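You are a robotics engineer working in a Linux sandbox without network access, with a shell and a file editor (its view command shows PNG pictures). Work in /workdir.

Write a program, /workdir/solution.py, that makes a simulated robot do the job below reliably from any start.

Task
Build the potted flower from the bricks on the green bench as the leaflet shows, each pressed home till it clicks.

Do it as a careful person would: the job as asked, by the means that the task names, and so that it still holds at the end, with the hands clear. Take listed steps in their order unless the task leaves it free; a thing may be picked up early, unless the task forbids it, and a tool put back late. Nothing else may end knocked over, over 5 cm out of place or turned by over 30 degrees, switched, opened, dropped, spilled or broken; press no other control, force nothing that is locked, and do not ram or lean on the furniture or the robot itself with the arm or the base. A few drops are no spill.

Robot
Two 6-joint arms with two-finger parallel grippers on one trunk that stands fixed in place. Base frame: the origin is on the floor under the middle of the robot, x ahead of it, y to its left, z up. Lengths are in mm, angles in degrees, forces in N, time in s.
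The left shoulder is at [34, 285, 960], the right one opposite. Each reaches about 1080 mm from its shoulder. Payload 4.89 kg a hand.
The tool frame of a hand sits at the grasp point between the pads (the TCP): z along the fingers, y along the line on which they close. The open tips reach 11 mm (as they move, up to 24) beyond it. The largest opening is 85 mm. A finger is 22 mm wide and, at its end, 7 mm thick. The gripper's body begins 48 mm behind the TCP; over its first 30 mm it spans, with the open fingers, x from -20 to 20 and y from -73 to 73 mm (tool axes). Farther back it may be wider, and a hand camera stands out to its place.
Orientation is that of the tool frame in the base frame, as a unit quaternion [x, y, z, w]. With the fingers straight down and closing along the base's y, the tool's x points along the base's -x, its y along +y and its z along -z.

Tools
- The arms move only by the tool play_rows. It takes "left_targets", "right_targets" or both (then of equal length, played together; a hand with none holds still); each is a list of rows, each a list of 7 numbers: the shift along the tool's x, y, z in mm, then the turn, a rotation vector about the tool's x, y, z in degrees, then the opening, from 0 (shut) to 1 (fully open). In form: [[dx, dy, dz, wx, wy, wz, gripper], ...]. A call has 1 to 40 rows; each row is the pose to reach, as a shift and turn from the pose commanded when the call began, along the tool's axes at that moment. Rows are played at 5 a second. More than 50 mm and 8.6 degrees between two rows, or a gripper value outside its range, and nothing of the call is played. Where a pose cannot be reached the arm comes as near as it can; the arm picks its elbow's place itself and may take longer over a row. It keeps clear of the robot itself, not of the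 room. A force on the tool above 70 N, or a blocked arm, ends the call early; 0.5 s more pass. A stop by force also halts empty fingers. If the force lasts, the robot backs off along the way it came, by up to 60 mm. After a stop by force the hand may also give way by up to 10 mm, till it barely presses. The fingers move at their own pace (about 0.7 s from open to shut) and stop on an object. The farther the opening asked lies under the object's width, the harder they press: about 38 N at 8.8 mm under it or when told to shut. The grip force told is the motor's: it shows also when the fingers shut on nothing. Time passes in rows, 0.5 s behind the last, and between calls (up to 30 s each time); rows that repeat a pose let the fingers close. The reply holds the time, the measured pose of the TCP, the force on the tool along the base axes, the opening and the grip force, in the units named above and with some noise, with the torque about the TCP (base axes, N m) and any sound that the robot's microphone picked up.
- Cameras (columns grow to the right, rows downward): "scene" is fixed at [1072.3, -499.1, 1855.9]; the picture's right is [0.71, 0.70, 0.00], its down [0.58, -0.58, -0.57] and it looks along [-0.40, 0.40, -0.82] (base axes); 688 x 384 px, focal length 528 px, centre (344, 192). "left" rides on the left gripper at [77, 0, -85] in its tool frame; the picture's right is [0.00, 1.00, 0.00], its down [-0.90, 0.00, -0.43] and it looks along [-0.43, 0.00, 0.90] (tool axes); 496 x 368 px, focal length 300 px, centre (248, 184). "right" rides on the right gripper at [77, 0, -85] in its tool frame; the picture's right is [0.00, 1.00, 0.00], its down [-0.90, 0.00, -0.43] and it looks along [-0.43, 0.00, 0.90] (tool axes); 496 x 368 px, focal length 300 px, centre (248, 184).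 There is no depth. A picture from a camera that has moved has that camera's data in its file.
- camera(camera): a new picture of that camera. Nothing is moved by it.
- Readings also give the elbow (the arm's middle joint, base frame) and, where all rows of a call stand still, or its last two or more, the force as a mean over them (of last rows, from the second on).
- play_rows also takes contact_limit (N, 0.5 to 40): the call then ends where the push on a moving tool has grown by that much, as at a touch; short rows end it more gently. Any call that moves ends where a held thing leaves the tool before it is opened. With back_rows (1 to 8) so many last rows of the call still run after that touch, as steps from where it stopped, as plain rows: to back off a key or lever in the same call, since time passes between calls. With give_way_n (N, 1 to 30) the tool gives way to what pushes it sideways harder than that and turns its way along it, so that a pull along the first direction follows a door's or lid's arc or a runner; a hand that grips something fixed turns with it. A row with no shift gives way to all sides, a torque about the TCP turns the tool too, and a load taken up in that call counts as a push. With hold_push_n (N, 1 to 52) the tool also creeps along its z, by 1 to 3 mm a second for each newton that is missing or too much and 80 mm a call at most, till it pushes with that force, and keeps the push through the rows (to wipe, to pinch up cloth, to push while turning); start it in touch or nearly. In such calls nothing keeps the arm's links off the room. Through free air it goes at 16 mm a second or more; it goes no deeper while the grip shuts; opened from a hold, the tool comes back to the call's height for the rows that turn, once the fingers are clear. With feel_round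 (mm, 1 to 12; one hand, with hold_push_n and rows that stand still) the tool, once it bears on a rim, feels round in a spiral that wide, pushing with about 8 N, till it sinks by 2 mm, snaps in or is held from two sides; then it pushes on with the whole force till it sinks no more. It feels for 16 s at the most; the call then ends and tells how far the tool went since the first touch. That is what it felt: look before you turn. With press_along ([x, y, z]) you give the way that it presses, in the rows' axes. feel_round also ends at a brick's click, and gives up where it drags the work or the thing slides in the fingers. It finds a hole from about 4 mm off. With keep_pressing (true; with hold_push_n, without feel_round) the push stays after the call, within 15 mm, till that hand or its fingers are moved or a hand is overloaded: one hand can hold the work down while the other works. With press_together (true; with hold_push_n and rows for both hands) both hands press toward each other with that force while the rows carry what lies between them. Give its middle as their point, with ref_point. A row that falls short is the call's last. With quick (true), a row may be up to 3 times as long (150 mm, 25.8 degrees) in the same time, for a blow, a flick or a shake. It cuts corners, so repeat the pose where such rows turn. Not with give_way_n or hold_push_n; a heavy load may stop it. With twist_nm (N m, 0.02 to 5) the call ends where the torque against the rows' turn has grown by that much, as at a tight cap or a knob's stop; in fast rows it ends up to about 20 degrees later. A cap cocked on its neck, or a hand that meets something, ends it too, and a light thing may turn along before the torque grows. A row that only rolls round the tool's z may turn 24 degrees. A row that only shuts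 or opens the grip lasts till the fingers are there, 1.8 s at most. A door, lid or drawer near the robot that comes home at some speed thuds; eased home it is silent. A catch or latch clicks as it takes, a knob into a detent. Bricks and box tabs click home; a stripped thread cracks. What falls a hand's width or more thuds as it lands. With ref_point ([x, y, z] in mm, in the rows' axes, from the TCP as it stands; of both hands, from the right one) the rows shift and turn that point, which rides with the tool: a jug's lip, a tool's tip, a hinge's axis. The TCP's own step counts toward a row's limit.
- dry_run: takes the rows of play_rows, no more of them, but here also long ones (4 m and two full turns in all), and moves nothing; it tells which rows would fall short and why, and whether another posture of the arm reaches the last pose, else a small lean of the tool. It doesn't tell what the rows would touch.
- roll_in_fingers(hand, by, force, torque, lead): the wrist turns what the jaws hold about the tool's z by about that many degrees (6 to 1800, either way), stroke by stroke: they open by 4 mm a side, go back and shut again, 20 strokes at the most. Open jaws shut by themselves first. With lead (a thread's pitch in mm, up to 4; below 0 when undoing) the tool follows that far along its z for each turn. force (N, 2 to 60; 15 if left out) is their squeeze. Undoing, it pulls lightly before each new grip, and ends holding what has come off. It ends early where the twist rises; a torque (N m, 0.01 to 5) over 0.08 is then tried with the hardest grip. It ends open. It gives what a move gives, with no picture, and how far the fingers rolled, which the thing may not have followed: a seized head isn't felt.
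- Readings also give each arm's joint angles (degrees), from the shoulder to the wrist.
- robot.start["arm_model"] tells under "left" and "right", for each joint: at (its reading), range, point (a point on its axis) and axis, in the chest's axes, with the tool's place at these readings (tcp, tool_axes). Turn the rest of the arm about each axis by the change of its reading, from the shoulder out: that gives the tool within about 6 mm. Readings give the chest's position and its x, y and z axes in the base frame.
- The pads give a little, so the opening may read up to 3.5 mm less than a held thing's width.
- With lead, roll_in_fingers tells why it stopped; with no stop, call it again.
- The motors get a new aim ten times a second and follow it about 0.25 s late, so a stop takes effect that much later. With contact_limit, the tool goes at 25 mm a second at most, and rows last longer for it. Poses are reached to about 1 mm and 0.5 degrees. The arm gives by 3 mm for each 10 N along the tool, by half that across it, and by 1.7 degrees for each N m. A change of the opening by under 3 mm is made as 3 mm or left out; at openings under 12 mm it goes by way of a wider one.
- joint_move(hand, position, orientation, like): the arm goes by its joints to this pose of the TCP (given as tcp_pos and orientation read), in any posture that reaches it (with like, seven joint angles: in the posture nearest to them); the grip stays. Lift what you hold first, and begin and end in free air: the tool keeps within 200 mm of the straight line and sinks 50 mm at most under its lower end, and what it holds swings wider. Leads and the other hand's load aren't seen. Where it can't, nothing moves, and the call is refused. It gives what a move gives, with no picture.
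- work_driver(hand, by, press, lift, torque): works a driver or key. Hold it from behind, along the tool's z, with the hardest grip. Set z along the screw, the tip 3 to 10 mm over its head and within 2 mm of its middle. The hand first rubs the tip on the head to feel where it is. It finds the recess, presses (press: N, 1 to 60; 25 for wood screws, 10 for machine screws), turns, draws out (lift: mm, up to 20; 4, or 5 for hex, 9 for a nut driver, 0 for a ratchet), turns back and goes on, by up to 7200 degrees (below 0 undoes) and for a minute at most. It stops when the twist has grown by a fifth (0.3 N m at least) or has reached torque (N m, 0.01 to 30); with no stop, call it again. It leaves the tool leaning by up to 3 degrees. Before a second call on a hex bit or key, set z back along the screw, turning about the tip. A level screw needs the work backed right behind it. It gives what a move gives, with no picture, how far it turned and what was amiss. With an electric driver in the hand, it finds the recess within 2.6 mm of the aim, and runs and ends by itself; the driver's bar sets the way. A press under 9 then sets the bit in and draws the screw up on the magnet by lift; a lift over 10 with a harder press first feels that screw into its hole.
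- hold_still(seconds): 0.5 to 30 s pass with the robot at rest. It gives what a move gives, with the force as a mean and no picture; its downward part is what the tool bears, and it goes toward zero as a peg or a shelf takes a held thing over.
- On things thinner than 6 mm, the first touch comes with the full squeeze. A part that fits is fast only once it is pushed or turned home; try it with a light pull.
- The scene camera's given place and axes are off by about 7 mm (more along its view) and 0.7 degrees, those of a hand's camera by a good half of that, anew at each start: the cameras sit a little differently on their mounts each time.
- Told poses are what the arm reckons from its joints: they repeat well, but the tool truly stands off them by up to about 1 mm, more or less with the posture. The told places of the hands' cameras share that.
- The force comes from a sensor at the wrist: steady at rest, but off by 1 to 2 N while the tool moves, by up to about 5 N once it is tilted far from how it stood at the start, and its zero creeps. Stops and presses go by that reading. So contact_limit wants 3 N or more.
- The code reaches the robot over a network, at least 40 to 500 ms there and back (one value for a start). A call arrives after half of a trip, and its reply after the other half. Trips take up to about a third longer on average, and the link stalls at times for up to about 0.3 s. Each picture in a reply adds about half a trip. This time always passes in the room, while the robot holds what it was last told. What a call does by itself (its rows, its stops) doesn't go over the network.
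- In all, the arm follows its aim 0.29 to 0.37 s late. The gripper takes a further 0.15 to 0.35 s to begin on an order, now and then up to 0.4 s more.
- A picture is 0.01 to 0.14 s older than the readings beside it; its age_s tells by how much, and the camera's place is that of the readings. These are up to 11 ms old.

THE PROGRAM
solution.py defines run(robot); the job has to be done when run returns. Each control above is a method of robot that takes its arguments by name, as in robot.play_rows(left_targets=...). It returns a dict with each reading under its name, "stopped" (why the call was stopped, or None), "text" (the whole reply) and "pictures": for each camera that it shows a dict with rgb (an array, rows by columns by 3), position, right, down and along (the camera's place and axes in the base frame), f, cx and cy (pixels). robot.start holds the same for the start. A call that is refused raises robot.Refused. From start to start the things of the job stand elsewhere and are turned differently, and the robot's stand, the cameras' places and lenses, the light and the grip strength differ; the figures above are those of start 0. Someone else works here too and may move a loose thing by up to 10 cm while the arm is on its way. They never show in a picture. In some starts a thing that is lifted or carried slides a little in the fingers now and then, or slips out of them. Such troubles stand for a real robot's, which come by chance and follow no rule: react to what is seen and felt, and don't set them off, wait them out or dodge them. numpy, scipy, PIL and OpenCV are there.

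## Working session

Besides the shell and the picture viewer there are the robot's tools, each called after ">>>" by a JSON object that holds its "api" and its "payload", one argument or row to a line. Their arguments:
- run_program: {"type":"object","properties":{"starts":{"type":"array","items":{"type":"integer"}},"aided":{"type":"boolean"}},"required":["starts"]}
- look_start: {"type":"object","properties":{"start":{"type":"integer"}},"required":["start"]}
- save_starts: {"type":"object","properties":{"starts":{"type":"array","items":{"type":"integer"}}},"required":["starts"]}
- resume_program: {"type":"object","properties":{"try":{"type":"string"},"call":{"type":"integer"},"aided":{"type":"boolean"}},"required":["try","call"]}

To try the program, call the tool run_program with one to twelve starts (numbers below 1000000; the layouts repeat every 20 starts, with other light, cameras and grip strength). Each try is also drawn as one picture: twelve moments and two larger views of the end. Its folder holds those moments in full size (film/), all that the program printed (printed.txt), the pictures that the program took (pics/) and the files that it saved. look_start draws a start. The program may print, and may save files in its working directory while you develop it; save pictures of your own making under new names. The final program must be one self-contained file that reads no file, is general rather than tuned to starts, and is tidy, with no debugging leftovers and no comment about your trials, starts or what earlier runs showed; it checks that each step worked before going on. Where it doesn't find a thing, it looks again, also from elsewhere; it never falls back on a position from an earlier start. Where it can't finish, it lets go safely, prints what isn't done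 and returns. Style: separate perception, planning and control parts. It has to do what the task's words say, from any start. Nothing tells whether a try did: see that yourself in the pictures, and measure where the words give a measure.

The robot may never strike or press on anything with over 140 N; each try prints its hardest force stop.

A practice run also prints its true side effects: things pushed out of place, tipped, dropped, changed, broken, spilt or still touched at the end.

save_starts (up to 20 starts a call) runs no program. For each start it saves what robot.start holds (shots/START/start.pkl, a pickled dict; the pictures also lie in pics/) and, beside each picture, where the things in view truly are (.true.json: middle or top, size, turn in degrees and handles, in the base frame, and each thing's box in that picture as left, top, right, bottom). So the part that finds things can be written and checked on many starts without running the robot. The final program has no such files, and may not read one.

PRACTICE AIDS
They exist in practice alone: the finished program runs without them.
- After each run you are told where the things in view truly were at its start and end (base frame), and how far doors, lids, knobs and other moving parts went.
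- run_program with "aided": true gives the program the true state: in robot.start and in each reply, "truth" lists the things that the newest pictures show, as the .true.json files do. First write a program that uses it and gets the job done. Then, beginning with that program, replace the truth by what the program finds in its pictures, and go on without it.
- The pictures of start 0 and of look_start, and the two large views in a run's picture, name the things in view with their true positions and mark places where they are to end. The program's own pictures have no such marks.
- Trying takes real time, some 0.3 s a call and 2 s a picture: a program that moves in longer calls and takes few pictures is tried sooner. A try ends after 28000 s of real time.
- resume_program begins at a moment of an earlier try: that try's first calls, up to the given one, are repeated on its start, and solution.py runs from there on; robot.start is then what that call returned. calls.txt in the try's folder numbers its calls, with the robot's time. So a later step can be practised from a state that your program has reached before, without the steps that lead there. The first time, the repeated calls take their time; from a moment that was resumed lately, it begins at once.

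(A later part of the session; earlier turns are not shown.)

View /tmp/last.png

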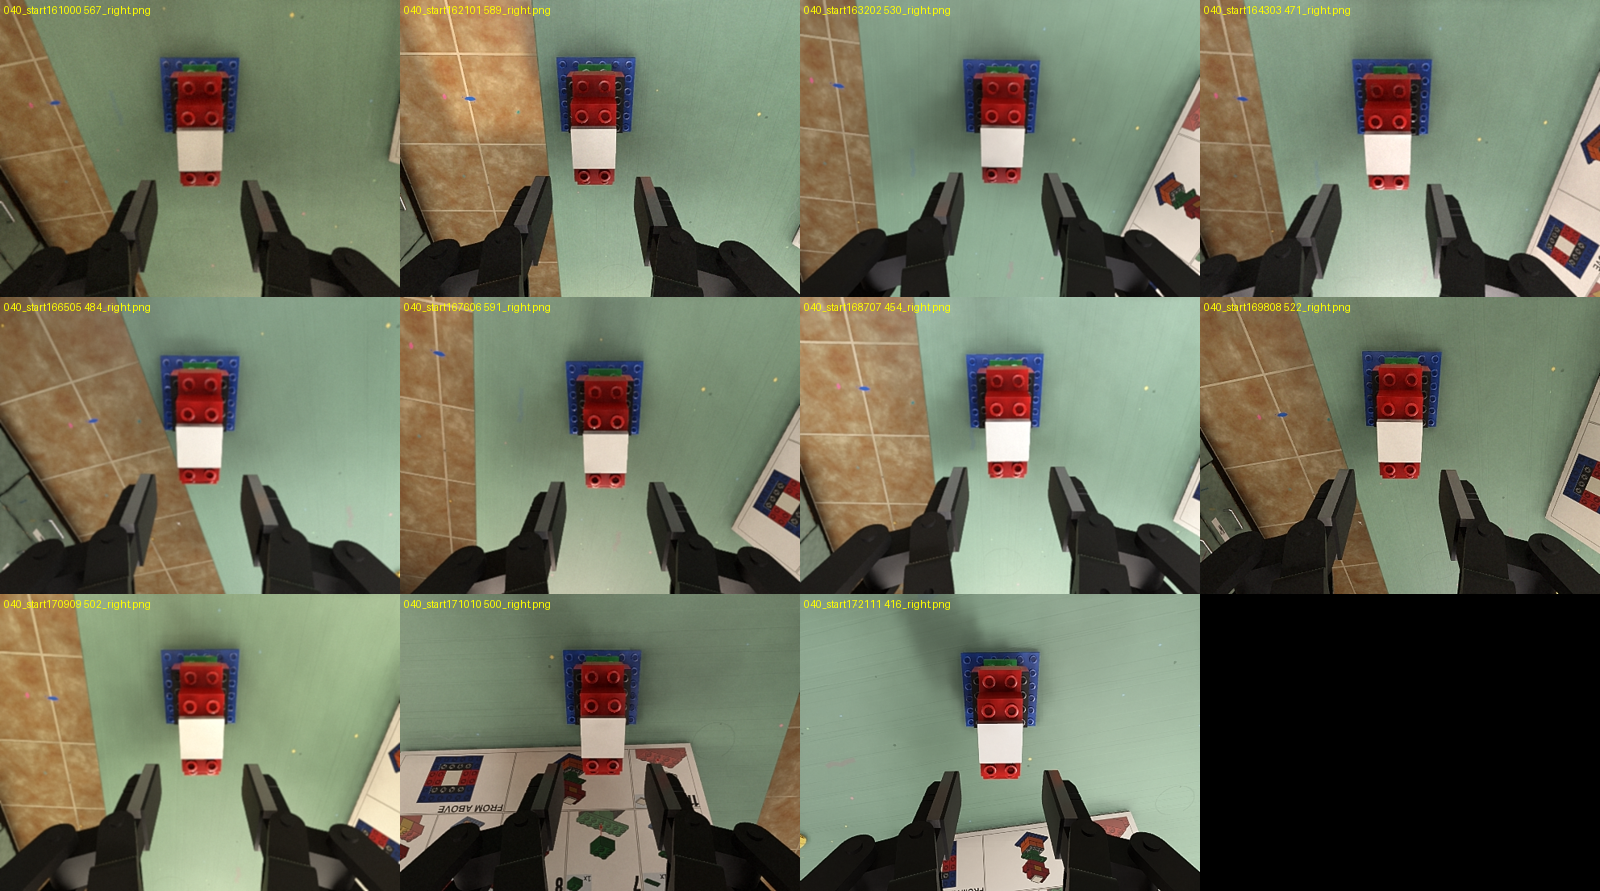

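```bash
cd /workdir && grep -n "not as it was" -B32 -A8 solution.py | head -150; grep -n "raise Trouble\|raise Stuck\|raise Give" solution.py
```

```text
2175-            raise Trouble("the base plate does not show clearly")
2176-
2177-    def feel_bench(self):
2178-        """Touches one free spot after another till the two lowest agree on the bench's height."""
2179-        top, hand, tried, heights = self.top, self.hand, [], []
2180-        for spot in free_spots(top, 50, top.base[:3, 3])[:300]:
2181-            tool = tool_pose(spot + (0, 0, tip_reach(0)), facing_yaw(BUILDER, spot))
2182-            above = shifted(tool, (0, 0, LOOK_HEIGHT))
2183-            if (len(tried) < 5 and all(np.linalg.norm(spot - other) > 60 for other in tried)
2184-                    and self.room.gap_from_above([tool], 0)[0] > 15 and self.route(above)):
2185-                tried.append(spot)
2186-                self.travel(above, 0)
2187-                if hand.feel(shifted(tool, (0, 0, -LIFT))):
2188-                    heights = sorted([*heights, hand.height - tip_reach(hand.opening)])[:2]
2189-                hand.move(above)
2190-                if len(heights) == 2 and np.ptp(heights) < 2:
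2191-                    top.set_height(np.mean(heights))
2192-                    return
2193-        raise Trouble("the bench's height could not be felt")
2194-
2195-    # Taking parts and setting them down
2196-
2197-    def pick(self, planned):
2198-        """Takes a part, after a last look at it from close by."""
2199-        self.switch_to(planned.side)
2200-        top, hand, kind = self.top, self.hand, planned.part.kind
2201-        self.failed_grasps.append(planned.tool)
2202-        self.travel(shifted(planned.tool, (0, 0, LOOK_HEIGHT)), planned.opening)
2203-        view = self.look()
2204-        grasp = regrasp(top, planned)
2205-        if grasp is None:
2206-            top.doubt(planned.part)
2207:            raise Trouble(f"the {kind} is not as it was")
2208-        top.loose.remove(grasp.part)
2209-        top.add_clue(kind.colour, grasp.part.middle)
2210-        self.lower_fingers(grasp, hand.as_seen_in(view, grasp.tool))
2211-        hand.set_fingers(0)
2212-        if not grasp.width - 4 < hand.opening < grasp.breadth + 3:
2213-            hand.set_fingers(grasp.opening)
2214-            raise Trouble(f"the fingers did not close on the {kind}")
2215-        self.held, self.held_width, self.held_opening = as_held(grasp), max(grasp.width, hand.opening), hand.opening
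1948:            raise Trouble(f"a move was refused ({refusal})") from refusal
1961:                    raise Trouble(f"the {self.side} arm was {stopped.split(';')[0]}")
1963:                    raise Trouble(f"the {self.side} arm fell short of its goal")
2047:            raise Trouble("there is no clear way to the next place")
2139:            raise Trouble("the base plate could not be seen well enough")
2175:            raise Trouble("the base plate does not show clearly")
2193:        raise Trouble("the bench's height could not be felt")
2207:            raise Trouble(f"the {kind} is not as it was")
2214:            raise Trouble(f"the fingers did not close on the {kind}")
2219:            raise Trouble(f"the {kind} sticks to the plant")
2232:                raise Trouble(f"the fingers did not reach the bench beside the {grasp.part.kind}")
2237:            raise Trouble(f"a finger met something on the way down to the {grasp.part.kind}")
2241:            raise Trouble(f"the fingers have lost their hold on the {self.held.kind}")
2287:        raise Trouble(f"there is no place to put the {held.kind} down")
2306:        raise Trouble(f"the {self.held.kind} finds no bench under it")
2316:                raise Trouble(f"the {self.held.kind} cannot be set in as it is held")
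2322:                raise Trouble(f"the {self.held.kind} has slid in the fingers")
2329:        raise Trouble("the plant cannot be made out")
2339:            raise Trouble(f"the {self.held.kind} met something above its slot")
2345:                raise Trouble(f"the {self.held.kind} did not meet the studs")
2379:                raise Trouble(f"the {self.held.kind} has slid in the fingers")
2381:        raise Trouble(f"the {self.held.kind} does not find the studs")
2401:            raise Trouble(f"the {SLOTS[number].kind} does not go home")
2415:                raise Trouble(f"the {slot.kind} stands too high")
2422:            raise Trouble(f"the {slot.kind} is not in its slot")
2463:            raise Trouble(f"no {(candidates or [SLOTS[top.built]])[0].kind} can be taken")
2510:            raise Trouble(f"the {self.held.kind} cannot be put down")
2524:                raise Trouble(f"the {SLOTS[built].kind} of step {SLOTS[built].step} could not be set in")
```

>>> {"api": "run_program", "payload": {
  "starts": [173212,174313,175414,176515,177616,178717,179818,180919,181004,182110,183202,184306]
}}

```text
start 173212: the program ran to its end; ended at 902 s after 470 calls; force stops 0; side effects: none; picture: runs/041_start173212/film.png
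truly, at the start (base frame, mm): blue base plate middle [500.0, 46.0, 745.0], turned -53.0 degrees; orange two-by-four brick middle [536.0, -98.0, 752.0], turned -160.0 degrees; orange two-by-four brick middle [348.0, 83.0, 752.0], turned -21.0 degrees; orange two-by-four brick middle [889.0, 171.0, 752.0], turned -100.0 degrees; orange two-by-four brick middle [319.0, 2.0, 752.0], turned -178.0 degrees; black two-by-four building plate middle [866.0, 62.0, 745.0], turned -57.0 degrees; black two-by-four building plate middle [574.0, 167.0, 745.0], turned 78.0 degrees; green two-by-two brick middle [394.0, -37.0, 752.0], turned -9.0 degrees; green two-by-six building plate middle [614.0, -69.0, 745.0], turned -95.0 degrees; green two-by-two brick middle [842.0, -156.0, 752.0], turned 75.0 degrees; red two-by-four brick middle [661.0, 64.0, 752.0], turned 36.0 degrees; yellow two-by-two brick middle [427.0, -127.0, 752.0], turned 34.0 degrees; red two-by-two brick middle [536.0, -155.0, 752.0], turned -178.0 degrees; red two-by-two brick middle [712.0, 155.0, 752.0], turned -85.0 degrees; red two-by-four brick middle [717.0, -122.0, 752.0], turned -154.0 degrees; white two-by-two building tile middle [799.0, 112.0, 743.0], turned 60.0 degrees
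truly, at the end (base frame, mm): blue base plate middle [499.0, 40.0, 745.0], turned -54.0 degrees; orange two-by-four brick middle [508.0, 27.0, 758.0], turned -144.0 degrees; orange two-by-four brick middle [512.0, 50.0, 777.0], turned -54.0 degrees; orange two-by-four brick middle [486.0, 31.0, 777.0], turned 126.0 degrees; black two-by-four building plate middle [508.0, 27.0, 790.0], turned 36.0 degrees; black two-by-four building plate middle [489.0, 53.0, 790.0], turned 36.0 degrees; green two-by-two brick middle [499.0, 40.0, 803.0], turned -54.0 degrees; green two-by-six building plate middle [499.0, 40.0, 816.0], turned -144.0 degrees; green two-by-two brick middle [499.0, 41.0, 829.0], turned 126.0 degrees; red two-by-four brick middle [500.0, 41.0, 886.0], turned 36.0 degrees; yellow two-by-two brick middle [499.0, 41.0, 867.0], turned 36.0 degrees; red two-by-two brick middle [474.0, 22.0, 867.0], turned -144.0 degrees; red two-by-two brick middle [525.0, 60.0, 867.0], turned -54.0 degrees; red two-by-four brick middle [499.0, 41.0, 848.0], turned -144.0 degrees; white two-by-two building tile middle [500.0, 41.0, 897.0], turned 36.0 degrees
Moving the black 2x4 plate to where it is easier to take.
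Moving the black 2x4 plate to where it is easier to take.
Moving the orange 2x4 brick to where it is easier to take.
Step 2: the orange 2x4 brick is pressed home.
Step 2: the orange 2x4 brick is pressed home.
Step 3: the orange 2x4 brick is pressed home.
Step 3: the orange 2x4 brick is pressed home.
Step 4: the black 2x4 plate is pressed home.
Step 4: the black 2x4 plate is pressed home.
Step 5: the green 2x2 brick is pressed home.
Step 6: the green 2x6 plate is pressed home.
Step 7: the green 2x2 brick is pressed home.
Step 8: the red 2x4 brick is pressed home.
Step 9: the yellow 2x2 brick is pressed home.
Step 9: the red 2x2 brick is pressed home.
Step 9: the red 2x2 brick is pressed home.
Step 10: the red 2x4 brick is pressed home.
Step 11: the white 2x2 tile is pressed home.
The potted flower is built.

start 174313: the program ran to its end; ended at 1337 s after 666 calls; force stops 0; side effects: none; picture: runs/041_start174313/film.png
truly, at the start (base frame, mm): blue base plate middle [775.0, -49.0, 745.0], turned 12.0 degrees; orange two-by-four brick middle [836.0, 85.0, 752.0], turned 157.0 degrees; orange two-by-four brick middle [625.0, -168.0, 752.0], turned 20.0 degrees; orange two-by-four brick middle [837.0, -164.0, 752.0], turned -12.0 degrees; orange two-by-four brick middle [433.0, 149.0, 752.0], turned 82.0 degrees; black two-by-four building plate middle [1030.0, -165.0, 745.0], turned -161.0 degrees; black two-by-four building plate middle [585.0, -88.0, 745.0], turned 83.0 degrees; green two-by-two brick middle [649.0, 93.0, 752.0], turned 4.0 degrees; green two-by-six building plate middle [556.0, 71.0, 745.0], turned -52.0 degrees; green two-by-two brick middle [713.0, -152.0, 752.0], turned -28.0 degrees; red two-by-four brick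 middle [975.0, 121.0, 752.0], turned 178.0 degrees; yellow two-by-two brick middle [518.0, -204.0, 752.0], turned 100.0 degrees; red two-by-two brick middle [482.0, -123.0, 752.0], turned -40.0 degrees; red two-by-two brick middle [657.0, -8.0, 752.0], turned -42.0 degrees; red two-by-four brick middle [940.0, 33.0, 752.0], turned -175.0 degrees; white two-by-two building tile middle [709.0, 99.0, 743.0], turned 127.0 degrees
truly, at the end (base frame, mm): blue base plate middle [783.0, -48.0, 745.0], turned 12.0 degrees; orange two-by-four brick middle [779.0, -32.0, 758.0], turned -168.0 degrees; orange two-by-four brick middle [786.0, -64.0, 758.0], turned 12.0 degrees; orange two-by-four brick middle [767.0, -51.0, 777.0], turned 102.0 degrees; orange two-by-four brick middle [798.0, -45.0, 777.0], turned 102.0 degrees; black two-by-four building plate middle [786.0, -64.0, 790.0], turned -168.0 degrees; green two-by-two brick middle [783.0, -48.0, 803.0], turned 12.0 degrees; green two-by-six building plate middle [783.0, -48.0, 816.0], turned -168.0 degrees; green two-by-two brick middle [783.0, -48.0, 829.0], turned -78.0 degrees; red two-by-four brick middle [783.0, -48.0, 848.0], turned -168.0 degrees; yellow two-by-two brick middle [783.0, -48.0, 867.0], turned 102.0 degrees; red two-by-two brick middle [815.0, -41.0, 867.0], turned -77.0 degrees; red two-by-two brick middle [752.0, -55.0, 867.0], turned -78.0 degrees; red two-by-four brick middle [784.0, -48.0, 886.0], turned -168.0 degrees; white two-by-two building tile middle [784.0, -48.0, 897.0], turned 102.0 degrees
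Moving the red 2x4 brick to where it is easier to take.
Moving the orange 2x4 brick to where it is easier to take.
Moving the black 2x4 plate to where it is easier to take.
Moving the red 2x4 brick to where it is easier to take.
Step 2: the orange 2x4 brick is pressed home.
Step 2: the orange 2x4 brick is pressed home.
Step 3: the orange 2x4 brick is pressed home.
Step 3: the orange 2x4 brick is pressed home.
Step 4: the black 2x4 plate is pressed home.
Step 4: the black 2x4 plate is pressed home.
Step 5: the green 2x2 brick is pressed home.
Step 6: the green 2x6 plate is pressed home.
Step 7: the green 2x2 brick is pressed home.
Step 8: the red 2x4 brick is pressed home.
Step 9: the yellow 2x2 brick is pressed home.
Step 9: the red 2x2 brick is pressed home.
Step 9: the red 2x2 brick is pressed home.
Step 10: the red 2x4 brick is pressed home.
Trouble: the white 2x2 tile has slid in the fingers.
Step 11: the white 2x2 tile is pressed home.
The potted flower is built.

start 175414: the program ran to its end; ended at 856 s after 385 calls; force stops 0; side effects: none; picture: runs/041_start175414/film.png
truly, at the start (base frame, mm): blue base plate middle [566.0, -83.0, 745.0], turned 93.0 degrees; orange two-by-four brick middle [882.0, 76.0, 752.0], turned -176.0 degrees; orange two-by-four brick middle [412.0, -132.0, 752.0], turned 141.0 degrees; orange two-by-four brick middle [734.0, -199.0, 752.0], turned 14.0 degrees; orange two-by-four brick middle [504.0, -206.0, 752.0], turned 158.0 degrees; black two-by-four building plate middle [776.0, -76.0, 745.0], turned -17.0 degrees; black two-by-four building plate middle [316.0, -69.0, 745.0], turned 114.0 degrees; green two-by-two brick middle [340.0, -195.0, 752.0], turned 114.0 degrees; green two-by-six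 building plate middle [404.0, 13.0, 745.0], turned 4.0 degrees; green two-by-two brick middle [531.0, 49.0, 752.0], turned -64.0 degrees; red two-by-four brick middle [889.0, -103.0, 752.0], turned 103.0 degrees; yellow two-by-two brick middle [595.0, 39.0, 752.0], turned 5.0 degrees; red two-by-two brick middle [331.0, 81.0, 752.0], turned -106.0 degrees; red two-by-two brick middle [688.0, -63.0, 752.0], turned 54.0 degrees; red two-by-four brick middle [700.0, 38.0, 752.0], turned 111.0 degrees; white two-by-two building tile middle [838.0, -190.0, 743.0], turned -104.0 degrees
truly, at the end (base frame, mm): blue base plate middle [564.0, -86.0, 745.0], turned 91.0 degrees; orange two-by-four brick middle [548.0, -86.0, 777.0], turned -89.0 degrees; orange two-by-four brick middle [564.0, -70.0, 758.0], turned -179.0 degrees; orange two-by-four brick middle [565.0, -102.0, 758.0], turned 1.0 degrees; orange two-by-four brick middle [580.0, -86.0, 777.0], turned 90.0 degrees; black two-by-four building plate middle [564.0, -70.0, 790.0], turned 1.0 degrees; black two-by-four building plate middle [565.0, -102.0, 790.0], turned -179.0 degrees; green two-by-two brick middle [564.0, -86.0, 803.0], turned 91.0 degrees; green two-by-six building plate middle [564.0, -86.0, 816.0], turned 1.0 degrees; green two-by-two brick middle [565.0, -86.0, 828.0], turned -89.0 degrees; red two-by-four brick middle [565.0, -86.0, 886.0], turned 0.0 degrees; yellow two-by-two brick middle [565.0, -86.0, 867.0], turned 1.0 degrees; red two-by-two brick middle [533.0, -86.0, 867.0], turned -180.0 degrees; red two-by-two brick middle [597.0, -85.0, 867.0], turned 0.0 degrees; red two-by-four brick middle [565.0, -86.0, 848.0], turned 1.0 degrees; white two-by-two building tile middle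 [565.0, -86.0, 897.0], turned -89.0 degrees
Moving the orange 2x4 brick to where it is easier to take.
Step 2: the orange 2x4 brick is pressed home.
Step 2: the orange 2x4 brick is pressed home.
Step 3: the orange 2x4 brick is pressed home.
Step 3: the orange 2x4 brick is pressed home.
Step 4: the black 2x4 plate is pressed home.
Step 4: the black 2x4 plate is pressed home.
Step 5: the green 2x2 brick is pressed home.
Step 6: the green 2x6 plate is pressed home.
Step 7: the green 2x2 brick is pressed home.
Step 8: the red 2x4 brick is pressed home.
Step 9: the yellow 2x2 brick is pressed home.
Step 9: the red 2x2 brick is pressed home.
Step 9: the red 2x2 brick is pressed home.
Step 10: the red 2x4 brick is pressed home.
Step 11: the white 2x2 tile is pressed home.
The potted flower is built.

start 176515: the program ran to its end; ended at 821 s after 422 calls; force stops 0; side effects: none; picture: runs/041_start176515/film.png
truly, at the start (base frame, mm): blue base plate middle [604.0, -36.0, 745.0], turned 163.0 degrees; orange two-by-four brick middle [719.0, -208.0, 752.0], turned 10.0 degrees; orange two-by-four brick middle [434.0, -77.0, 752.0], turned 142.0 degrees; orange two-by-four brick middle [620.0, -189.0, 752.0], turned 133.0 degrees; orange two-by-four brick middle [328.0, -125.0, 752.0], turned 162.0 degrees; black two-by-four building plate middle [746.0, -48.0, 745.0], turned -22.0 degrees; black two-by-four building plate middle [537.0, -186.0, 745.0], turned 7.0 degrees; green two-by-two brick middle [460.0, 10.0, 752.0], turned -138.0 degrees; green two-by-six building plate middle [318.0, -3.0, 745.0], turned 71.0 degrees; green two-by-two brick middle [887.0, -164.0, 752.0], turned -142.0 degrees; red two-by-four brick middle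 [968.0, -129.0, 752.0], turned -45.0 degrees; yellow two-by-two brick middle [385.0, 27.0, 752.0], turned -178.0 degrees; red two-by-two brick middle [532.0, 73.0, 752.0], turned -146.0 degrees; red two-by-two brick middle [793.0, 105.0, 752.0], turned 130.0 degrees; red two-by-four brick middle [890.0, -14.0, 752.0], turned 100.0 degrees; white two-by-two building tile middle [758.0, -146.0, 743.0], turned -174.0 degrees
truly, at the end (base frame, mm): blue base plate middle [605.0, -34.0, 745.0], turned 164.0 degrees; orange two-by-four brick middle [620.0, -38.0, 758.0], turned 74.0 degrees; orange two-by-four brick middle [590.0, -29.0, 758.0], turned 74.0 degrees; orange two-by-four brick middle [609.0, -18.0, 777.0], turned 164.0 degrees; orange two-by-four brick middle [601.0, -49.0, 777.0], turned 164.0 degrees; black two-by-four building plate middle [620.0, -38.0, 790.0], turned -106.0 degrees; green two-by-two brick middle [605.0, -34.0, 803.0], turned -106.0 degrees; green two-by-six building plate middle [605.0, -34.0, 816.0], turned 74.0 degrees; green two-by-two brick middle [605.0, -34.0, 829.0], turned -106.0 degrees; red two-by-four brick middle [605.0, -33.0, 848.0], turned 74.0 degrees; yellow two-by-two brick middle [605.0, -33.0, 867.0], turned 164.0 degrees; red two-by-two brick middle [614.0, -3.0, 867.0], turned -106.0 degrees; red two-by-two brick middle [597.0, -64.0, 867.0], turned 164.0 degrees; red two-by-four brick middle [605.0, -33.0, 886.0], turned 74.0 degrees; white two-by-two building tile middle [605.0, -33.0, 897.0], turned -105.0 degrees
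Moving the red 2x4 brick to where it is easier to take.
Moving the red 2x4 brick to where it is easier to take.
Step 2: the orange 2x4 brick is pressed home.
Step 2: the orange 2x4 brick is pressed home.
Step 3: the orange 2x4 brick is pressed home.
Step 3: the orange 2x4 brick is pressed home.
Step 4: the black 2x4 plate is pressed home.
Step 4: the black 2x4 plate is pressed home.
Step 5: the green 2x2 brick is pressed home.
Step 6: the green 2x6 plate is pressed home.
Step 7: the green 2x2 brick is pressed home.
Step 8: the red 2x4 brick is pressed home.
Step 9: the yellow 2x2 brick is pressed home.
Step 9: the red 2x2 brick is pressed home.
Step 9: the red 2x2 brick is pressed home.
Step 10: the red 2x4 brick is pressed home.
Step 11: the white 2x2 tile is pressed home.
The potted flower is built.

start 177616: the program ran to its end; ended at 1018 s after 480 calls; force stops 0; side effects: none; picture: runs/041_start177616/film.png
truly, at the start (base frame, mm): blue base plate middle [651.0, -64.0, 745.0], turned -65.0 degrees; orange two-by-four brick middle [619.0, 163.0, 752.0], turned 139.0 degrees; orange two-by-four brick middle [338.0, -46.0, 752.0], turned -154.0 degrees; orange two-by-four brick middle [938.0, -84.0, 752.0], turned -17.0 degrees; orange two-by-four brick middle [462.0, -24.0, 752.0], turned 57.0 degrees; black two-by-four building plate middle [536.0, 116.0, 745.0], turned 115.0 degrees; black two-by-four building plate middle [452.0, -122.0, 745.0], turned -129.0 degrees; green two-by-two brick middle [296.0, -125.0, 752.0], turned 67.0 degrees; green two-by-six building plate middle [323.0, 217.0, 745.0], turned 138.0 degrees; green two-by-two brick middle [613.0, 37.0, 752.0], turned -114.0 degrees; red two-by-four brick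 middle [815.0, -141.0, 752.0], turned 76.0 degrees; yellow two-by-two brick middle [404.0, 149.0, 752.0], turned -14.0 degrees; red two-by-two brick middle [349.0, 90.0, 752.0], turned -67.0 degrees; red two-by-two brick middle [753.0, -10.0, 752.0], turned 107.0 degrees; red two-by-four brick middle [772.0, 140.0, 752.0], turned 8.0 degrees; white two-by-two building tile middle [849.0, 110.0, 743.0], turned 1.0 degrees
truly, at the end (base frame, mm): blue base plate middle [655.0, -64.0, 745.0], turned -65.0 degrees; orange two-by-four brick middle [648.0, -49.0, 758.0], turned -155.0 degrees; orange two-by-four brick middle [640.0, -70.0, 777.0], turned -65.0 degrees; orange two-by-four brick middle [669.0, -57.0, 777.0], turned -65.0 degrees; orange two-by-four brick middle [661.0, -78.0, 758.0], turned 25.0 degrees; black two-by-four building plate middle [662.0, -78.0, 790.0], turned -155.0 degrees; green two-by-two brick middle [655.0, -64.0, 803.0], turned 25.0 degrees; green two-by-six building plate middle [655.0, -64.0, 816.0], turned 24.0 degrees; green two-by-two brick middle [655.0, -64.0, 829.0], turned -155.0 degrees; red two-by-four brick middle [656.0, -64.0, 886.0], turned 25.0 degrees; yellow two-by-two brick middle [656.0, -64.0, 867.0], turned -65.0 degrees; red two-by-two brick middle [685.0, -50.0, 867.0], turned -65.0 degrees; red two-by-two brick middle [626.0, -77.0, 867.0], turned 115.0 degrees; red two-by-four brick middle [655.0, -64.0, 848.0], turned 25.0 degrees; white two-by-two building tile middle [656.0, -64.0, 897.0], turned 24.0 degrees
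Moving the orange 2x4 brick to where it is easier to take.
Moving the white 2x2 tile to where it is easier to take.
Moving the green 2x6 plate to where it is easier to take.
Step 2: the orange 2x4 brick is pressed home.
Step 2: the orange 2x4 brick is pressed home.
Step 3: the orange 2x4 brick is pressed home.
Step 3: the orange 2x4 brick is pressed home.
Step 4: the black 2x4 plate is pressed home.
Moving the red 2x2 brick to where it is easier to take.
Step 4: the black 2x4 plate is pressed home.
Step 5: the green 2x2 brick is pressed home.
Step 6: the green 2x6 plate is pressed home.
Step 7: the green 2x2 brick is pressed home.
Step 8: the red 2x4 brick is pressed home.
Step 9: the yellow 2x2 brick is pressed home.
Step 9: the red 2x2 brick is pressed home.
Step 9: the red 2x2 brick is pressed home.
Step 10: the red 2x4 brick is pressed home.
Step 11: the white 2x2 tile is pressed home.
A joint may have sprung, so the flower gets a last press from the top.
The potted flower is built.

start 178717: the program ran to its end; ended at 830 s after 408 calls; force stops 0; side effects: none; picture: runs/041_start178717/film.png
truly, at the start (base frame, mm): blue base plate middle [629.0, -96.0, 745.0], turned 175.0 degrees; orange two-by-four brick middle [769.0, -136.0, 752.0], turned -33.0 degrees; orange two-by-four brick middle [523.0, -52.0, 752.0], turned 94.0 degrees; orange two-by-four brick middle [634.0, -208.0, 752.0], turned 167.0 degrees; orange two-by-four brick middle [367.0, -196.0, 752.0], turned -141.0 degrees; black two-by-four building plate middle [664.0, 26.0, 745.0], turned 107.0 degrees; black two-by-four building plate middle [476.0, -152.0, 745.0], turned -114.0 degrees; green two-by-two brick middle [339.0, 54.0, 752.0], turned 98.0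 degrees; green two-by-six building plate middle [373.0, -32.0, 745.0], turned -41.0 degrees; green two-by-two brick middle [803.0, -204.0, 752.0], turned 104.0 degrees; red two-by-four brick middle [845.0, -34.0, 752.0], turned 168.0 degrees; yellow two-by-two brick middle [593.0, 120.0, 752.0], turned 5.0 degrees; red two-by-two brick middle [450.0, 112.0, 752.0], turned -87.0 degrees; red two-by-two brick middle [936.0, -127.0, 752.0], turned -53.0 degrees; red two-by-four brick middle [743.0, -52.0, 752.0], turned 103.0 degrees; white two-by-two building tile middle [522.0, 68.0, 743.0], turned -41.0 degrees
truly, at the end (base frame, mm): blue base plate middle [628.0, -97.0, 745.0], turned 173.0 degrees; orange two-by-four brick middle [644.0, -99.0, 777.0], turned -97.0 degrees; orange two-by-four brick middle [630.0, -81.0, 758.0], turned 173.0 degrees; orange two-by-four brick middle [613.0, -95.0, 777.0], turned -97.0 degrees; orange two-by-four brick middle [627.0, -113.0, 758.0], turned 173.0 degrees; black two-by-four building plate middle [627.0, -113.0, 790.0], turned 173.0 degrees; green two-by-two brick middle [629.0, -97.0, 829.0], turned 83.0 degrees; green two-by-six building plate middle [629.0, -97.0, 816.0], turned 173.0 degrees; green two-by-two brick middle [629.0, -97.0, 803.0], turned 83.0 degrees; red two-by-four brick middle [629.0, -97.0, 848.0], turned 173.0 degrees; yellow two-by-two brick middle [629.0, -97.0, 867.0], turned -7.0 degrees; red two-by-two brick middle [661.0, -100.0, 867.0], turned 174.0 degrees; red two-by-two brick middle [597.0, -93.0, 867.0], turned -96.0 degrees; red two-by-four brick middle [629.0, -97.0, 886.0], turned -7.0 degrees; white two-by-two building tile middle [629.0, -97.0, 897.0], turned -97.0 degrees
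Moving the red 2x4 brick to where it is easier to take.
Moving the red 2x2 brick to where it is easier to take.
Step 2: the orange 2x4 brick is pressed home.
Step 2: the orange 2x4 brick is pressed home.
Step 3: the orange 2x4 brick is pressed home.
Step 3: the orange 2x4 brick is pressed home.
Step 4: the black 2x4 plate is pressed home.
Step 4: the black 2x4 plate is pressed home.
Step 5: the green 2x2 brick is pressed home.
Step 6: the green 2x6 plate is pressed home.
Step 7: the green 2x2 brick is pressed home.
Step 8: the red 2x4 brick is pressed home.
Step 9: the yellow 2x2 brick is pressed home.
Step 9: the red 2x2 brick is pressed home.
Step 9: the red 2x2 brick is pressed home.
Step 10: the red 2x4 brick is pressed home.
Step 11: the white 2x2 tile is pressed home.
The potted flower is built.

start 179818: the program ran to its end; ended at 980 s after 501 calls; force stops 0; side effects: none; picture: runs/041_start179818/film.png
truly, at the start (base frame, mm): blue base plate middle [676.0, -34.0, 745.0], turned 77.0 degrees; orange two-by-four brick middle [995.0, -62.0, 752.0], turned 111.0 degrees; orange two-by-four brick middle [387.0, -172.0, 752.0], turned -22.0 degrees; orange two-by-four brick middle [632.0, -158.0, 752.0], turned -9.0 degrees; orange two-by-four brick middle [355.0, 37.0, 752.0], turned -156.0 degrees; black two-by-four building plate middle [903.0, -25.0, 745.0], turned -105.0 degrees; black two-by-four building plate middle [555.0, -5.0, 745.0], turned 30.0 degrees; green two-by-two brick middle [553.0, -192.0, 752.0], turned -132.0 degrees; green two-by-six building plate middle [376.0, -80.0, 745.0], turned -175.0 degrees; green two-by-two brick middle [769.0, -177.0, 752.0], turned 175.0 degrees; red two-by-four brick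 middle [919.0, -154.0, 752.0], turned 21.0 degrees; yellow two-by-two brick middle [630.0, 114.0, 752.0], turned 57.0 degrees; red two-by-two brick middle [464.0, -100.0, 752.0], turned 17.0 degrees; red two-by-two brick middle [567.0, -98.0, 752.0], turned 11.0 degrees; red two-by-four brick middle [804.0, 35.0, 752.0], turned -135.0 degrees; white two-by-two building tile middle [785.0, -100.0, 743.0], turned -157.0 degrees
truly, at the end (base frame, mm): blue base plate middle [676.0, -35.0, 745.0], turned 76.0 degrees; orange two-by-four brick middle [680.0, -19.0, 758.0], turned 166.0 degrees; orange two-by-four brick middle [691.0, -39.0, 777.0], turned -104.0 degrees; orange two-by-four brick middle [660.0, -31.0, 777.0], turned 76.0 degrees; orange two-by-four brick middle [672.0, -50.0, 758.0], turned 166.0 degrees; black two-by-four building plate middle [672.0, -50.0, 790.0], turned -14.0 degrees; black two-by-four building plate middle [680.0, -19.0, 790.0], turned -14.0 degrees; green two-by-two brick middle [676.0, -35.0, 803.0], turned -104.0 degrees; green two-by-six building plate middle [676.0, -35.0, 816.0], turned 166.0 degrees; green two-by-two brick middle [676.0, -35.0, 829.0], turned 166.0 degrees; red two-by-four brick middle [676.0, -35.0, 848.0], turned -14.0 degrees; yellow two-by-two brick middle [676.0, -35.0, 867.0], turned 76.0 degrees; red two-by-two brick middle [707.0, -42.0, 867.0], turned -14.0 degrees; red two-by-two brick middle [645.0, -27.0, 867.0], turned -14.0 degrees; red two-by-four brick middle [677.0, -35.0, 886.0], turned -14.0 degrees; white two-by-two building tile middle [677.0, -35.0, 897.0], turned 166.0 degrees
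Moving the black 2x4 plate to where it is easier to take.
Moving the orange 2x4 brick to where it is easier to take.
Step 2: the orange 2x4 brick is pressed home.
Step 2: the orange 2x4 brick is pressed home.
Step 3: the orange 2x4 brick is pressed home.
Step 3: the orange 2x4 brick is pressed home.
Step 4: the black 2x4 plate is pressed home.
Step 4: the black 2x4 plate is pressed home.
Step 5: the green 2x2 brick is pressed home.
Trouble: the green 2x6 plate has slid in the fingers.
Step 6: the green 2x6 plate is pressed home.
Step 7: the green 2x2 brick is pressed home.
Step 8: the red 2x4 brick is pressed home.
Step 9: the yellow 2x2 brick is pressed home.
Step 9: the red 2x2 brick is pressed home.
Step 9: the red 2x2 brick is pressed home.
Step 10: the red 2x4 brick is pressed home.
Step 11: the white 2x2 tile is pressed home.
The potted flower is built.

start 180919: the program ran to its end; ended at 896 s after 460 calls; force stops 0; side effects: none; picture: runs/041_start180919/film.png
truly, at the start (base frame, mm): blue base plate middle [704.0, 116.0, 745.0], turned 180.0 degrees; orange two-by-four brick middle [927.0, 319.0, 752.0], turned -163.0 degrees; orange two-by-four brick middle [356.0, -29.0, 752.0], turned -29.0 degrees; orange two-by-four brick middle [664.0, 228.0, 752.0], turned 13.0 degrees; orange two-by-four brick middle [392.0, 79.0, 752.0], turned -143.0 degrees; black two-by-four building plate middle [578.0, 198.0, 745.0], turned 25.0 degrees; black two-by-four building plate middle [666.0, -3.0, 745.0], turned 135.0 degrees; green two-by-two brick middle [558.0, 73.0, 752.0], turned 152.0 degrees; green two-by-six building plate middle [396.0, 188.0, 745.0], turned -99.0 degrees; green two-by-two brick middle [575.0, -34.0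, 752.0], turned 57.0 degrees; red two-by-four brick middle [880.0, 48.0, 752.0], turned 27.0 degrees; yellow two-by-two brick middle [488.0, -19.0, 752.0], turned 28.0 degrees; red two-by-two brick middle [473.0, 91.0, 752.0], turned -177.0 degrees; red two-by-two brick middle [767.0, 31.0, 752.0], turned -75.0 degrees; red two-by-four brick middle [840.0, -48.0, 752.0], turned 108.0 degrees; white two-by-two building tile middle [833.0, 153.0, 743.0], turned -78.0 degrees
truly, at the end (base frame, mm): blue base plate middle [702.0, 118.0, 745.0], turned -178.0 degrees; orange two-by-four brick middle [718.0, 118.0, 777.0], turned 92.0 degrees; orange two-by-four brick middle [702.0, 134.0, 758.0], turned 2.0 degrees; orange two-by-four brick middle [686.0, 117.0, 777.0], turned 92.0 degrees; orange two-by-four brick middle [703.0, 102.0, 758.0], turned -178.0 degrees; black two-by-four building plate middle [702.0, 134.0, 790.0], turned 2.0 degrees; black two-by-four building plate middle [703.0, 102.0, 790.0], turned -178.0 degrees; green two-by-two brick middle [702.0, 118.0, 803.0], turned -178.0 degrees; green two-by-six building plate middle [702.0, 118.0, 816.0], turned -178.0 degrees; green two-by-two brick middle [702.0, 118.0, 829.0], turned 2.0 degrees; red two-by-four brick middle [703.0, 118.0, 848.0], turned 2.0 degrees; red two-by-two brick middle [671.0, 117.0, 867.0], turned -88.0 degrees; red two-by-four brick middle [703.0, 118.0, 886.0], turned -178.0 degrees; white two-by-two building tile middle [703.0, 118.0, 897.0], turned -88.0 degrees
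Moving the white 2x2 tile to where it is easier to take.
Moving the red 2x4 brick to where it is easier to take.
Moving the black 2x4 plate to where it is easier to take.
Moving the green 2x6 plate to where it is easier to take.
Moving the orange 2x4 brick to where it is easier to take.
Step 2: the orange 2x4 brick is pressed home.
Step 2: the orange 2x4 brick is pressed home.
Step 3: the orange 2x4 brick is pressed home.
Step 3: the orange 2x4 brick is pressed home.
Step 4: the black 2x4 plate is pressed home.
Step 4: the black 2x4 plate is pressed home.
Step 5: the green 2x2 brick is pressed home.
Step 6: the green 2x6 plate is pressed home.
Step 7: the green 2x2 brick is pressed home.
Step 8: the red 2x4 brick is pressed home.
Step 9: the yellow 2x2 brick is pressed home.
Step 9: the red 2x2 brick is pressed home.
Step 9: the red 2x2 brick is pressed home.
Step 10: the red 2x4 brick is pressed home.
Step 11: the white 2x2 tile is pressed home.
The potted flower is built.

start 181004: the program ran to its end; ended at 964 s after 448 calls; force stops 0; side effects: none; picture: runs/041_start181004/film.png
truly, at the start (base frame, mm): blue base plate middle [501.0, 75.0, 745.0], turned 172.0 degrees; orange two-by-four brick middle [534.0, -38.0, 752.0], turned 165.0 degrees; orange two-by-four brick middle [316.0, -181.0, 752.0], turned -178.0 degrees; orange two-by-four brick middle [615.0, -143.0, 752.0], turned -5.0 degrees; orange two-by-four brick middle [333.0, -45.0, 752.0], turned -147.0 degrees; black two-by-four building plate middle [760.0, 84.0, 745.0], turned 151.0 degrees; black two-by-four building plate middle [628.0, 56.0, 745.0], turned 63.0 degrees; green two-by-two brick middle [636.0, -25.0, 752.0], turned 166.0 degrees; green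 two-by-six building plate middle [376.0, 61.0, 745.0], turned 62.0 degrees; green two-by-two brick middle [435.0, -29.0, 752.0], turned -151.0 degrees; red two-by-four brick middle [742.0, -16.0, 752.0], turned -123.0 degrees; yellow two-by-two brick middle [525.0, -145.0, 752.0], turned 55.0 degrees; red two-by-two brick middle [269.0, -109.0, 752.0], turned 9.0 degrees; red two-by-two brick middle [771.0, 186.0, 752.0], turned -109.0 degrees; red two-by-four brick middle [872.0, -1.0, 752.0], turned -9.0 degrees; white two-by-two building tile middle [880.0, 127.0, 743.0], turned -79.0 degrees
truly, at the end (base frame, mm): blue base plate middle [503.0, 75.0, 745.0], turned 172.0 degrees; orange two-by-four brick middle [488.0, 78.0, 758.0], turned 82.0 degrees; orange two-by-four brick middle [506.0, 91.0, 777.0], turned 172.0 degrees; orange two-by-four brick middle [501.0, 60.0, 777.0], turned -8.0 degrees; orange two-by-four brick middle [519.0, 73.0, 758.0], turned -98.0 degrees; black two-by-four building plate middle [519.0, 73.0, 790.0], turned 82.0 degrees; black two-by-four building plate middle [488.0, 78.0, 790.0], turned -98.0 degrees; green two-by-two brick middle [503.0, 76.0, 829.0], turned 172.0 degrees; green two-by-six building plate middle [504.0, 76.0, 816.0], turned 82.0 degrees; green two-by-two brick middle [503.0, 76.0, 803.0], turned -98.0 degrees; red two-by-four brick middle [503.0, 76.0, 848.0], turned -98.0 degrees; yellow two-by-two brick middle [503.0, 76.0, 867.0], turned 82.0 degrees; red two-by-two brick middle [508.0, 107.0, 867.0], turned -8.0 degrees; red two-by-two brick middle [499.0, 44.0, 867.0], turned -98.0 degrees; red two-by-four brick middle [503.0, 76.0, 886.0], turned 82.0 degrees; white two-by-two building tile middle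 [503.0, 76.0, 897.0], turned -7.0 degrees
Moving the red 2x2 brick to where it is easier to take.
Moving the red 2x2 brick to where it is easier to take.
Moving the white 2x2 tile to where it is easier to take.
Step 2: the orange 2x4 brick is pressed home.
Step 2: the orange 2x4 brick is pressed home.
Step 3: the orange 2x4 brick is pressed home.
Step 3: the orange 2x4 brick is pressed home.
Step 4: the black 2x4 plate is pressed home.
Trouble: the black 2x4 plate is not as it was.
Step 4: the black 2x4 plate is pressed home.
Step 5: the green 2x2 brick is pressed home.
Step 6: the green 2x6 plate is pressed home.
Step 7: the green 2x2 brick is pressed home.
Step 8: the red 2x4 brick is pressed home.
Step 9: the yellow 2x2 brick is pressed home.
Step 9: the red 2x2 brick is pressed home.
Step 9: the red 2x2 brick is pressed home.
Step 10: the red 2x4 brick is pressed home.
Step 11: the white 2x2 tile is pressed home.
The potted flower is built.

start 182110: the program ran to its end; ended at 1059 s after 442 calls; force stops 0; side effects: none; picture: runs/041_start182110/film.png
truly, at the start (base frame, mm): blue base plate middle [612.0, 130.0, 745.0], turned -1.0 degrees; orange two-by-four brick middle [856.0, -90.0, 752.0], turned -110.0 degrees; orange two-by-four brick middle [450.0, -69.0, 752.0], turned 90.0 degrees; orange two-by-four brick middle [913.0, 170.0, 752.0], turned -178.0 degrees; orange two-by-four brick middle [441.0, 143.0, 752.0], turned -78.0 degrees; black two-by-four building plate middle [734.0, -108.0, 745.0], turned -180.0 degrees; black two-by-four building plate middle [510.0, 54.0, 745.0], turned -102.0 degrees; green two-by-two brick middle [736.0, -42.0, 752.0], turned -152.0 degrees; green two-by-six building plate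 middle [597.0, -58.0, 745.0], turned 128.0 degrees; green two-by-two brick middle [1006.0, 4.0, 752.0], turned 148.0 degrees; red two-by-four brick middle [712.0, 61.0, 752.0], turned 137.0 degrees; yellow two-by-two brick middle [504.0, 142.0, 752.0], turned -18.0 degrees; red two-by-two brick middle [512.0, -37.0, 752.0], turned -112.0 degrees; red two-by-two brick middle [671.0, -7.0, 752.0], turned 88.0 degrees; red two-by-four brick middle [1002.0, -129.0, 752.0], turned -22.0 degrees; white two-by-two building tile middle [842.0, 148.0, 743.0], turned -178.0 degrees
truly, at the end (base frame, mm): blue base plate middle [613.0, 131.0, 745.0], turned 0.0 degrees; orange two-by-four brick middle [613.0, 147.0, 777.0], turned 0.0 degrees; orange two-by-four brick middle [597.0, 131.0, 758.0], turned 90.0 degrees; orange two-by-four brick middle [629.0, 131.0, 758.0], turned -90.0 degrees; orange two-by-four brick middle [613.0, 115.0, 777.0], turned 180.0 degrees; black two-by-four building plate middle [629.0, 131.0, 790.0], turned -90.0 degrees; green two-by-two brick middle [613.0, 131.0, 803.0], turned 180.0 degrees; green two-by-six building plate middle [613.0, 131.0, 816.0], turned -90.0 degrees; green two-by-two brick middle [614.0, 131.0, 829.0], turned 180.0 degrees; red two-by-four brick middle [614.0, 132.0, 886.0], turned 90.0 degrees; yellow two-by-two brick middle [614.0, 132.0, 867.0], turned 0.0 degrees; red two-by-two brick middle [614.0, 100.0, 867.0], turned -90.0 degrees; red two-by-two brick middle [614.0, 164.0, 867.0], turned -180.0 degrees; red two-by-four brick middle [614.0, 132.0, 848.0], turned 90.0 degrees; white two-by-two building tile middle [614.0, 132.0, 897.0], turned -90.0 degrees
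Moving the white 2x2 tile to where it is easier to take.
Moving the red 2x4 brick to where it is easier to take.
Moving the green 2x2 brick to where it is easier to take.
Moving the orange 2x4 brick to where it is easier to take.
Step 2: the orange 2x4 brick is pressed home.
Step 2: the orange 2x4 brick is pressed home.
Step 3: the orange 2x4 brick is pressed home.
Step 3: the orange 2x4 brick is pressed home.
Step 4: the black 2x4 plate is pressed home.
Step 4: the black 2x4 plate is pressed home.
Step 5: the green 2x2 brick is pressed home.
Step 6: the green 2x6 plate is pressed home.
Step 7: the green 2x2 brick is pressed home.
Step 8: the red 2x4 brick is pressed home.
Step 9: the yellow 2x2 brick is pressed home.
Step 9: the red 2x2 brick is pressed home.
Step 9: the red 2x2 brick is pressed home.
Step 10: the red 2x4 brick is pressed home.
Step 11: the white 2x2 tile is pressed home.
The potted flower is built.

start 183202: the program ran to its end; ended at 1088 s after 545 calls; force stops 0; side effects: none; picture: runs/041_start183202/film.png
truly, at the start (base frame, mm): blue base plate middle [627.0, 77.0, 745.0], turned -82.0 degrees; orange two-by-four brick middle [953.0, 219.0, 752.0], turned 71.0 degrees; orange two-by-four brick middle [421.0, -34.0, 752.0], turned -176.0 degrees; orange two-by-four brick middle [786.0, 39.0, 752.0], turned -49.0 degrees; orange two-by-four brick middle [779.0, -55.0, 752.0], turned -38.0 degrees; black two-by-four building plate middle [779.0, 217.0, 745.0], turned 73.0 degrees; black two-by-four building plate middle [588.0, 205.0, 745.0], turned -114.0 degrees; green two-by-two brick middle [519.0, 242.0, 752.0], turned -75.0 degrees; green two-by-six building plate middle [537.0, -12.0, 745.0], turned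 -93.0 degrees; green two-by-two brick middle [974.0, 134.0, 752.0], turned 12.0 degrees; red two-by-four brick middle [888.0, 68.0, 752.0], turned 166.0 degrees; yellow two-by-two brick middle [742.0, 129.0, 752.0], turned 111.0 degrees; red two-by-two brick middle [440.0, 112.0, 752.0], turned -73.0 degrees; red two-by-two brick middle [702.0, 212.0, 752.0], turned -30.0 degrees; red two-by-four brick middle [1050.0, -38.0, 752.0], turned -159.0 degrees; white two-by-two building tile middle [908.0, 128.0, 743.0], turned -86.0 degrees
truly, at the end (base frame, mm): blue base plate middle [631.0, 71.0, 745.0], turned -83.0 degrees; orange two-by-four brick middle [633.0, 56.0, 758.0], turned 7.0 degrees; orange two-by-four brick middle [615.0, 70.0, 777.0], turned -83.0 degrees; orange two-by-four brick middle [628.0, 87.0, 758.0], turned 7.0 degrees; orange two-by-four brick middle [646.0, 74.0, 777.0], turned -83.0 degrees; black two-by-four building plate middle [633.0, 56.0, 790.0], turned -173.0 degrees; black two-by-four building plate middle [629.0, 87.0, 790.0], turned 7.0 degrees; green two-by-two brick middle [631.0, 72.0, 803.0], turned -83.0 degrees; green two-by-six building plate middle [631.0, 72.0, 816.0], turned -173.0 degrees; green two-by-two brick middle [631.0, 72.0, 829.0], turned 7.0 degrees; red two-by-four brick middle [631.0, 72.0, 848.0], turned -173.0 degrees; yellow two-by-two brick middle [631.0, 72.0, 867.0], turned 97.0 degrees; red two-by-two brick middle [663.0, 76.0, 867.0], turned -173.0 degrees; red two-by-two brick middle [599.0, 68.0, 867.0], turned -83.0 degrees; red two-by-four brick middle [631.0, 72.0, 886.0], turned -173.0 degrees; white two-by-two building tile middle [631.0, 72.0, 897.0], turned -82.0 degrees
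Moving the red 2x4 brick to where it is easier to take.
Moving the orange 2x4 brick to where it is easier to take.
Moving the black 2x4 plate to where it is easier to take.
Moving the white 2x2 tile to where it is easier to take.
Trouble: the white 2x2 tile is not as it was.
Moving the white 2x2 tile to where it is easier to take.
Moving the red 2x4 brick to where it is easier to take.
Moving the orange 2x4 brick to where it is easier to take.
Moving the green 2x2 brick to where it is easier to take.
Step 2: the orange 2x4 brick is pressed home.
Step 2: the orange 2x4 brick is pressed home.
Step 3: the orange 2x4 brick is pressed home.
Step 3: the orange 2x4 brick is pressed home.
Step 4: the black 2x4 plate is pressed home.
Step 4: the black 2x4 plate is pressed home.
Step 5: the green 2x2 brick is pressed home.
Step 6: the green 2x6 plate is pressed home.
Step 7: the green 2x2 brick is pressed home.
Step 8: the red 2x4 brick is pressed home.
Step 9: the yellow 2x2 brick is pressed home.
Step 9: the red 2x2 brick is pressed home.
Step 9: the red 2x2 brick is pressed home.
Step 10: the red 2x4 brick is pressed home.
Step 11: the white 2x2 tile is pressed home.
The potted flower is built.

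start 184306: the program ran to its end; ended at 1076 s after 501 calls; force stops 0; side effects: none; picture: runs/041_start184306/film.png
truly, at the start (base frame, mm): blue base plate middle [711.0, -85.0, 745.0], turned -171.0 degrees; orange two-by-four brick middle [909.0, 6.0, 752.0], turned -101.0 degrees; orange two-by-four brick middle [741.0, -216.0, 752.0], turned 170.0 degrees; orange two-by-four brick middle [554.0, -105.0, 752.0], turned -18.0 degrees; orange two-by-four brick middle [401.0, -93.0, 752.0], turned 154.0 degrees; black two-by-four building plate middle [532.0, -188.0, 745.0], turned 151.0 degrees; black two-by-four building plate middle [717.0, 40.0, 745.0], turned 80.0 degrees; green two-by-two brick middle [519.0, -14.0, 752.0], turned -5.0 degrees; green two-by-six building plate middle [668.0, 112.0, 745.0], turned -7.0 degrees; green two-by-two brick middle [923.0, 83.0, 752.0], turned -147.0 degrees; red two-by-four brick middle [1019.0, -176.0, 752.0], turned -95.0 degrees; yellow two-by-two brick middle [501.0, 87.0, 752.0], turned 130.0 degrees; red two-by-two brick middle [589.0, -36.0, 752.0], turned 95.0 degrees; red two-by-two brick middle [791.0, 74.0, 752.0], turned 13.0 degrees; red two-by-four brick middle [637.0, 43.0, 752.0], turned -18.0 degrees; white two-by-two building tile middle [810.0, -80.0, 743.0], turned 87.0 degrees
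truly, at the end (base frame, mm): blue base plate middle [715.0, -92.0, 745.0], turned -171.0 degrees; orange two-by-four brick middle [699.0, -94.0, 777.0], turned -81.0 degrees; orange two-by-four brick middle [717.0, -108.0, 758.0], turned -171.0 degrees; orange two-by-four brick middle [730.0, -89.0, 777.0], turned -81.0 degrees; orange two-by-four brick middle [712.0, -76.0, 758.0], turned -171.0 degrees; black two-by-four building plate middle [717.0, -108.0, 790.0], turned -171.0 degrees; black two-by-four building plate middle [712.0, -76.0, 790.0], turned -171.0 degrees; green two-by-two brick middle [715.0, -92.0, 803.0], turned -81.0 degrees; green two-by-six building plate middle [715.0, -92.0, 816.0], turned 9.0 degrees; green two-by-two brick middle [715.0, -92.0, 829.0], turned -81.0 degrees; red two-by-four brick middle [716.0, -92.0, 886.0], turned -171.0 degrees; yellow two-by-two brick middle [716.0, -92.0, 867.0], turned 99.0 degrees; red two-by-two brick middle [747.0, -87.0, 867.0], turned 99.0 degrees; red two-by-two brick middle [684.0, -97.0, 868.0], turned 9.0 degrees; red two-by-four brick middle [715.0, -92.0, 848.0], turned 9.0 degrees; white two-by-two building tile middle [716.0, -92.0, 897.0], turned 9.0 degrees
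Moving the white 2x2 tile to where it is easier to take.
Moving the orange 2x4 brick to where it is easier to take.
Moving the green 2x2 brick to where it is easier to take.
Moving the red 2x4 brick to where it is easier to take.
Step 2: the orange 2x4 brick is pressed home.
Step 2: the orange 2x4 brick is pressed home.
Step 3: the orange 2x4 brick is pressed home.
Step 3: the orange 2x4 brick is pressed home.
Step 4: the black 2x4 plate is pressed home.
Step 4: the black 2x4 plate is pressed home.
Step 5: the green 2x2 brick is pressed home.
Step 6: the green 2x6 plate is pressed home.
Step 7: the green 2x2 brick is pressed home.
Step 8: the red 2x4 brick is pressed home.
Step 9: the yellow 2x2 brick is pressed home.
Step 9: the red 2x2 brick is pressed home.
Step 9: the red 2x2 brick is pressed home.
Step 10: the red 2x4 brick is pressed home.
Step 11: the white 2x2 tile is pressed home.
The potted flower is built.
```

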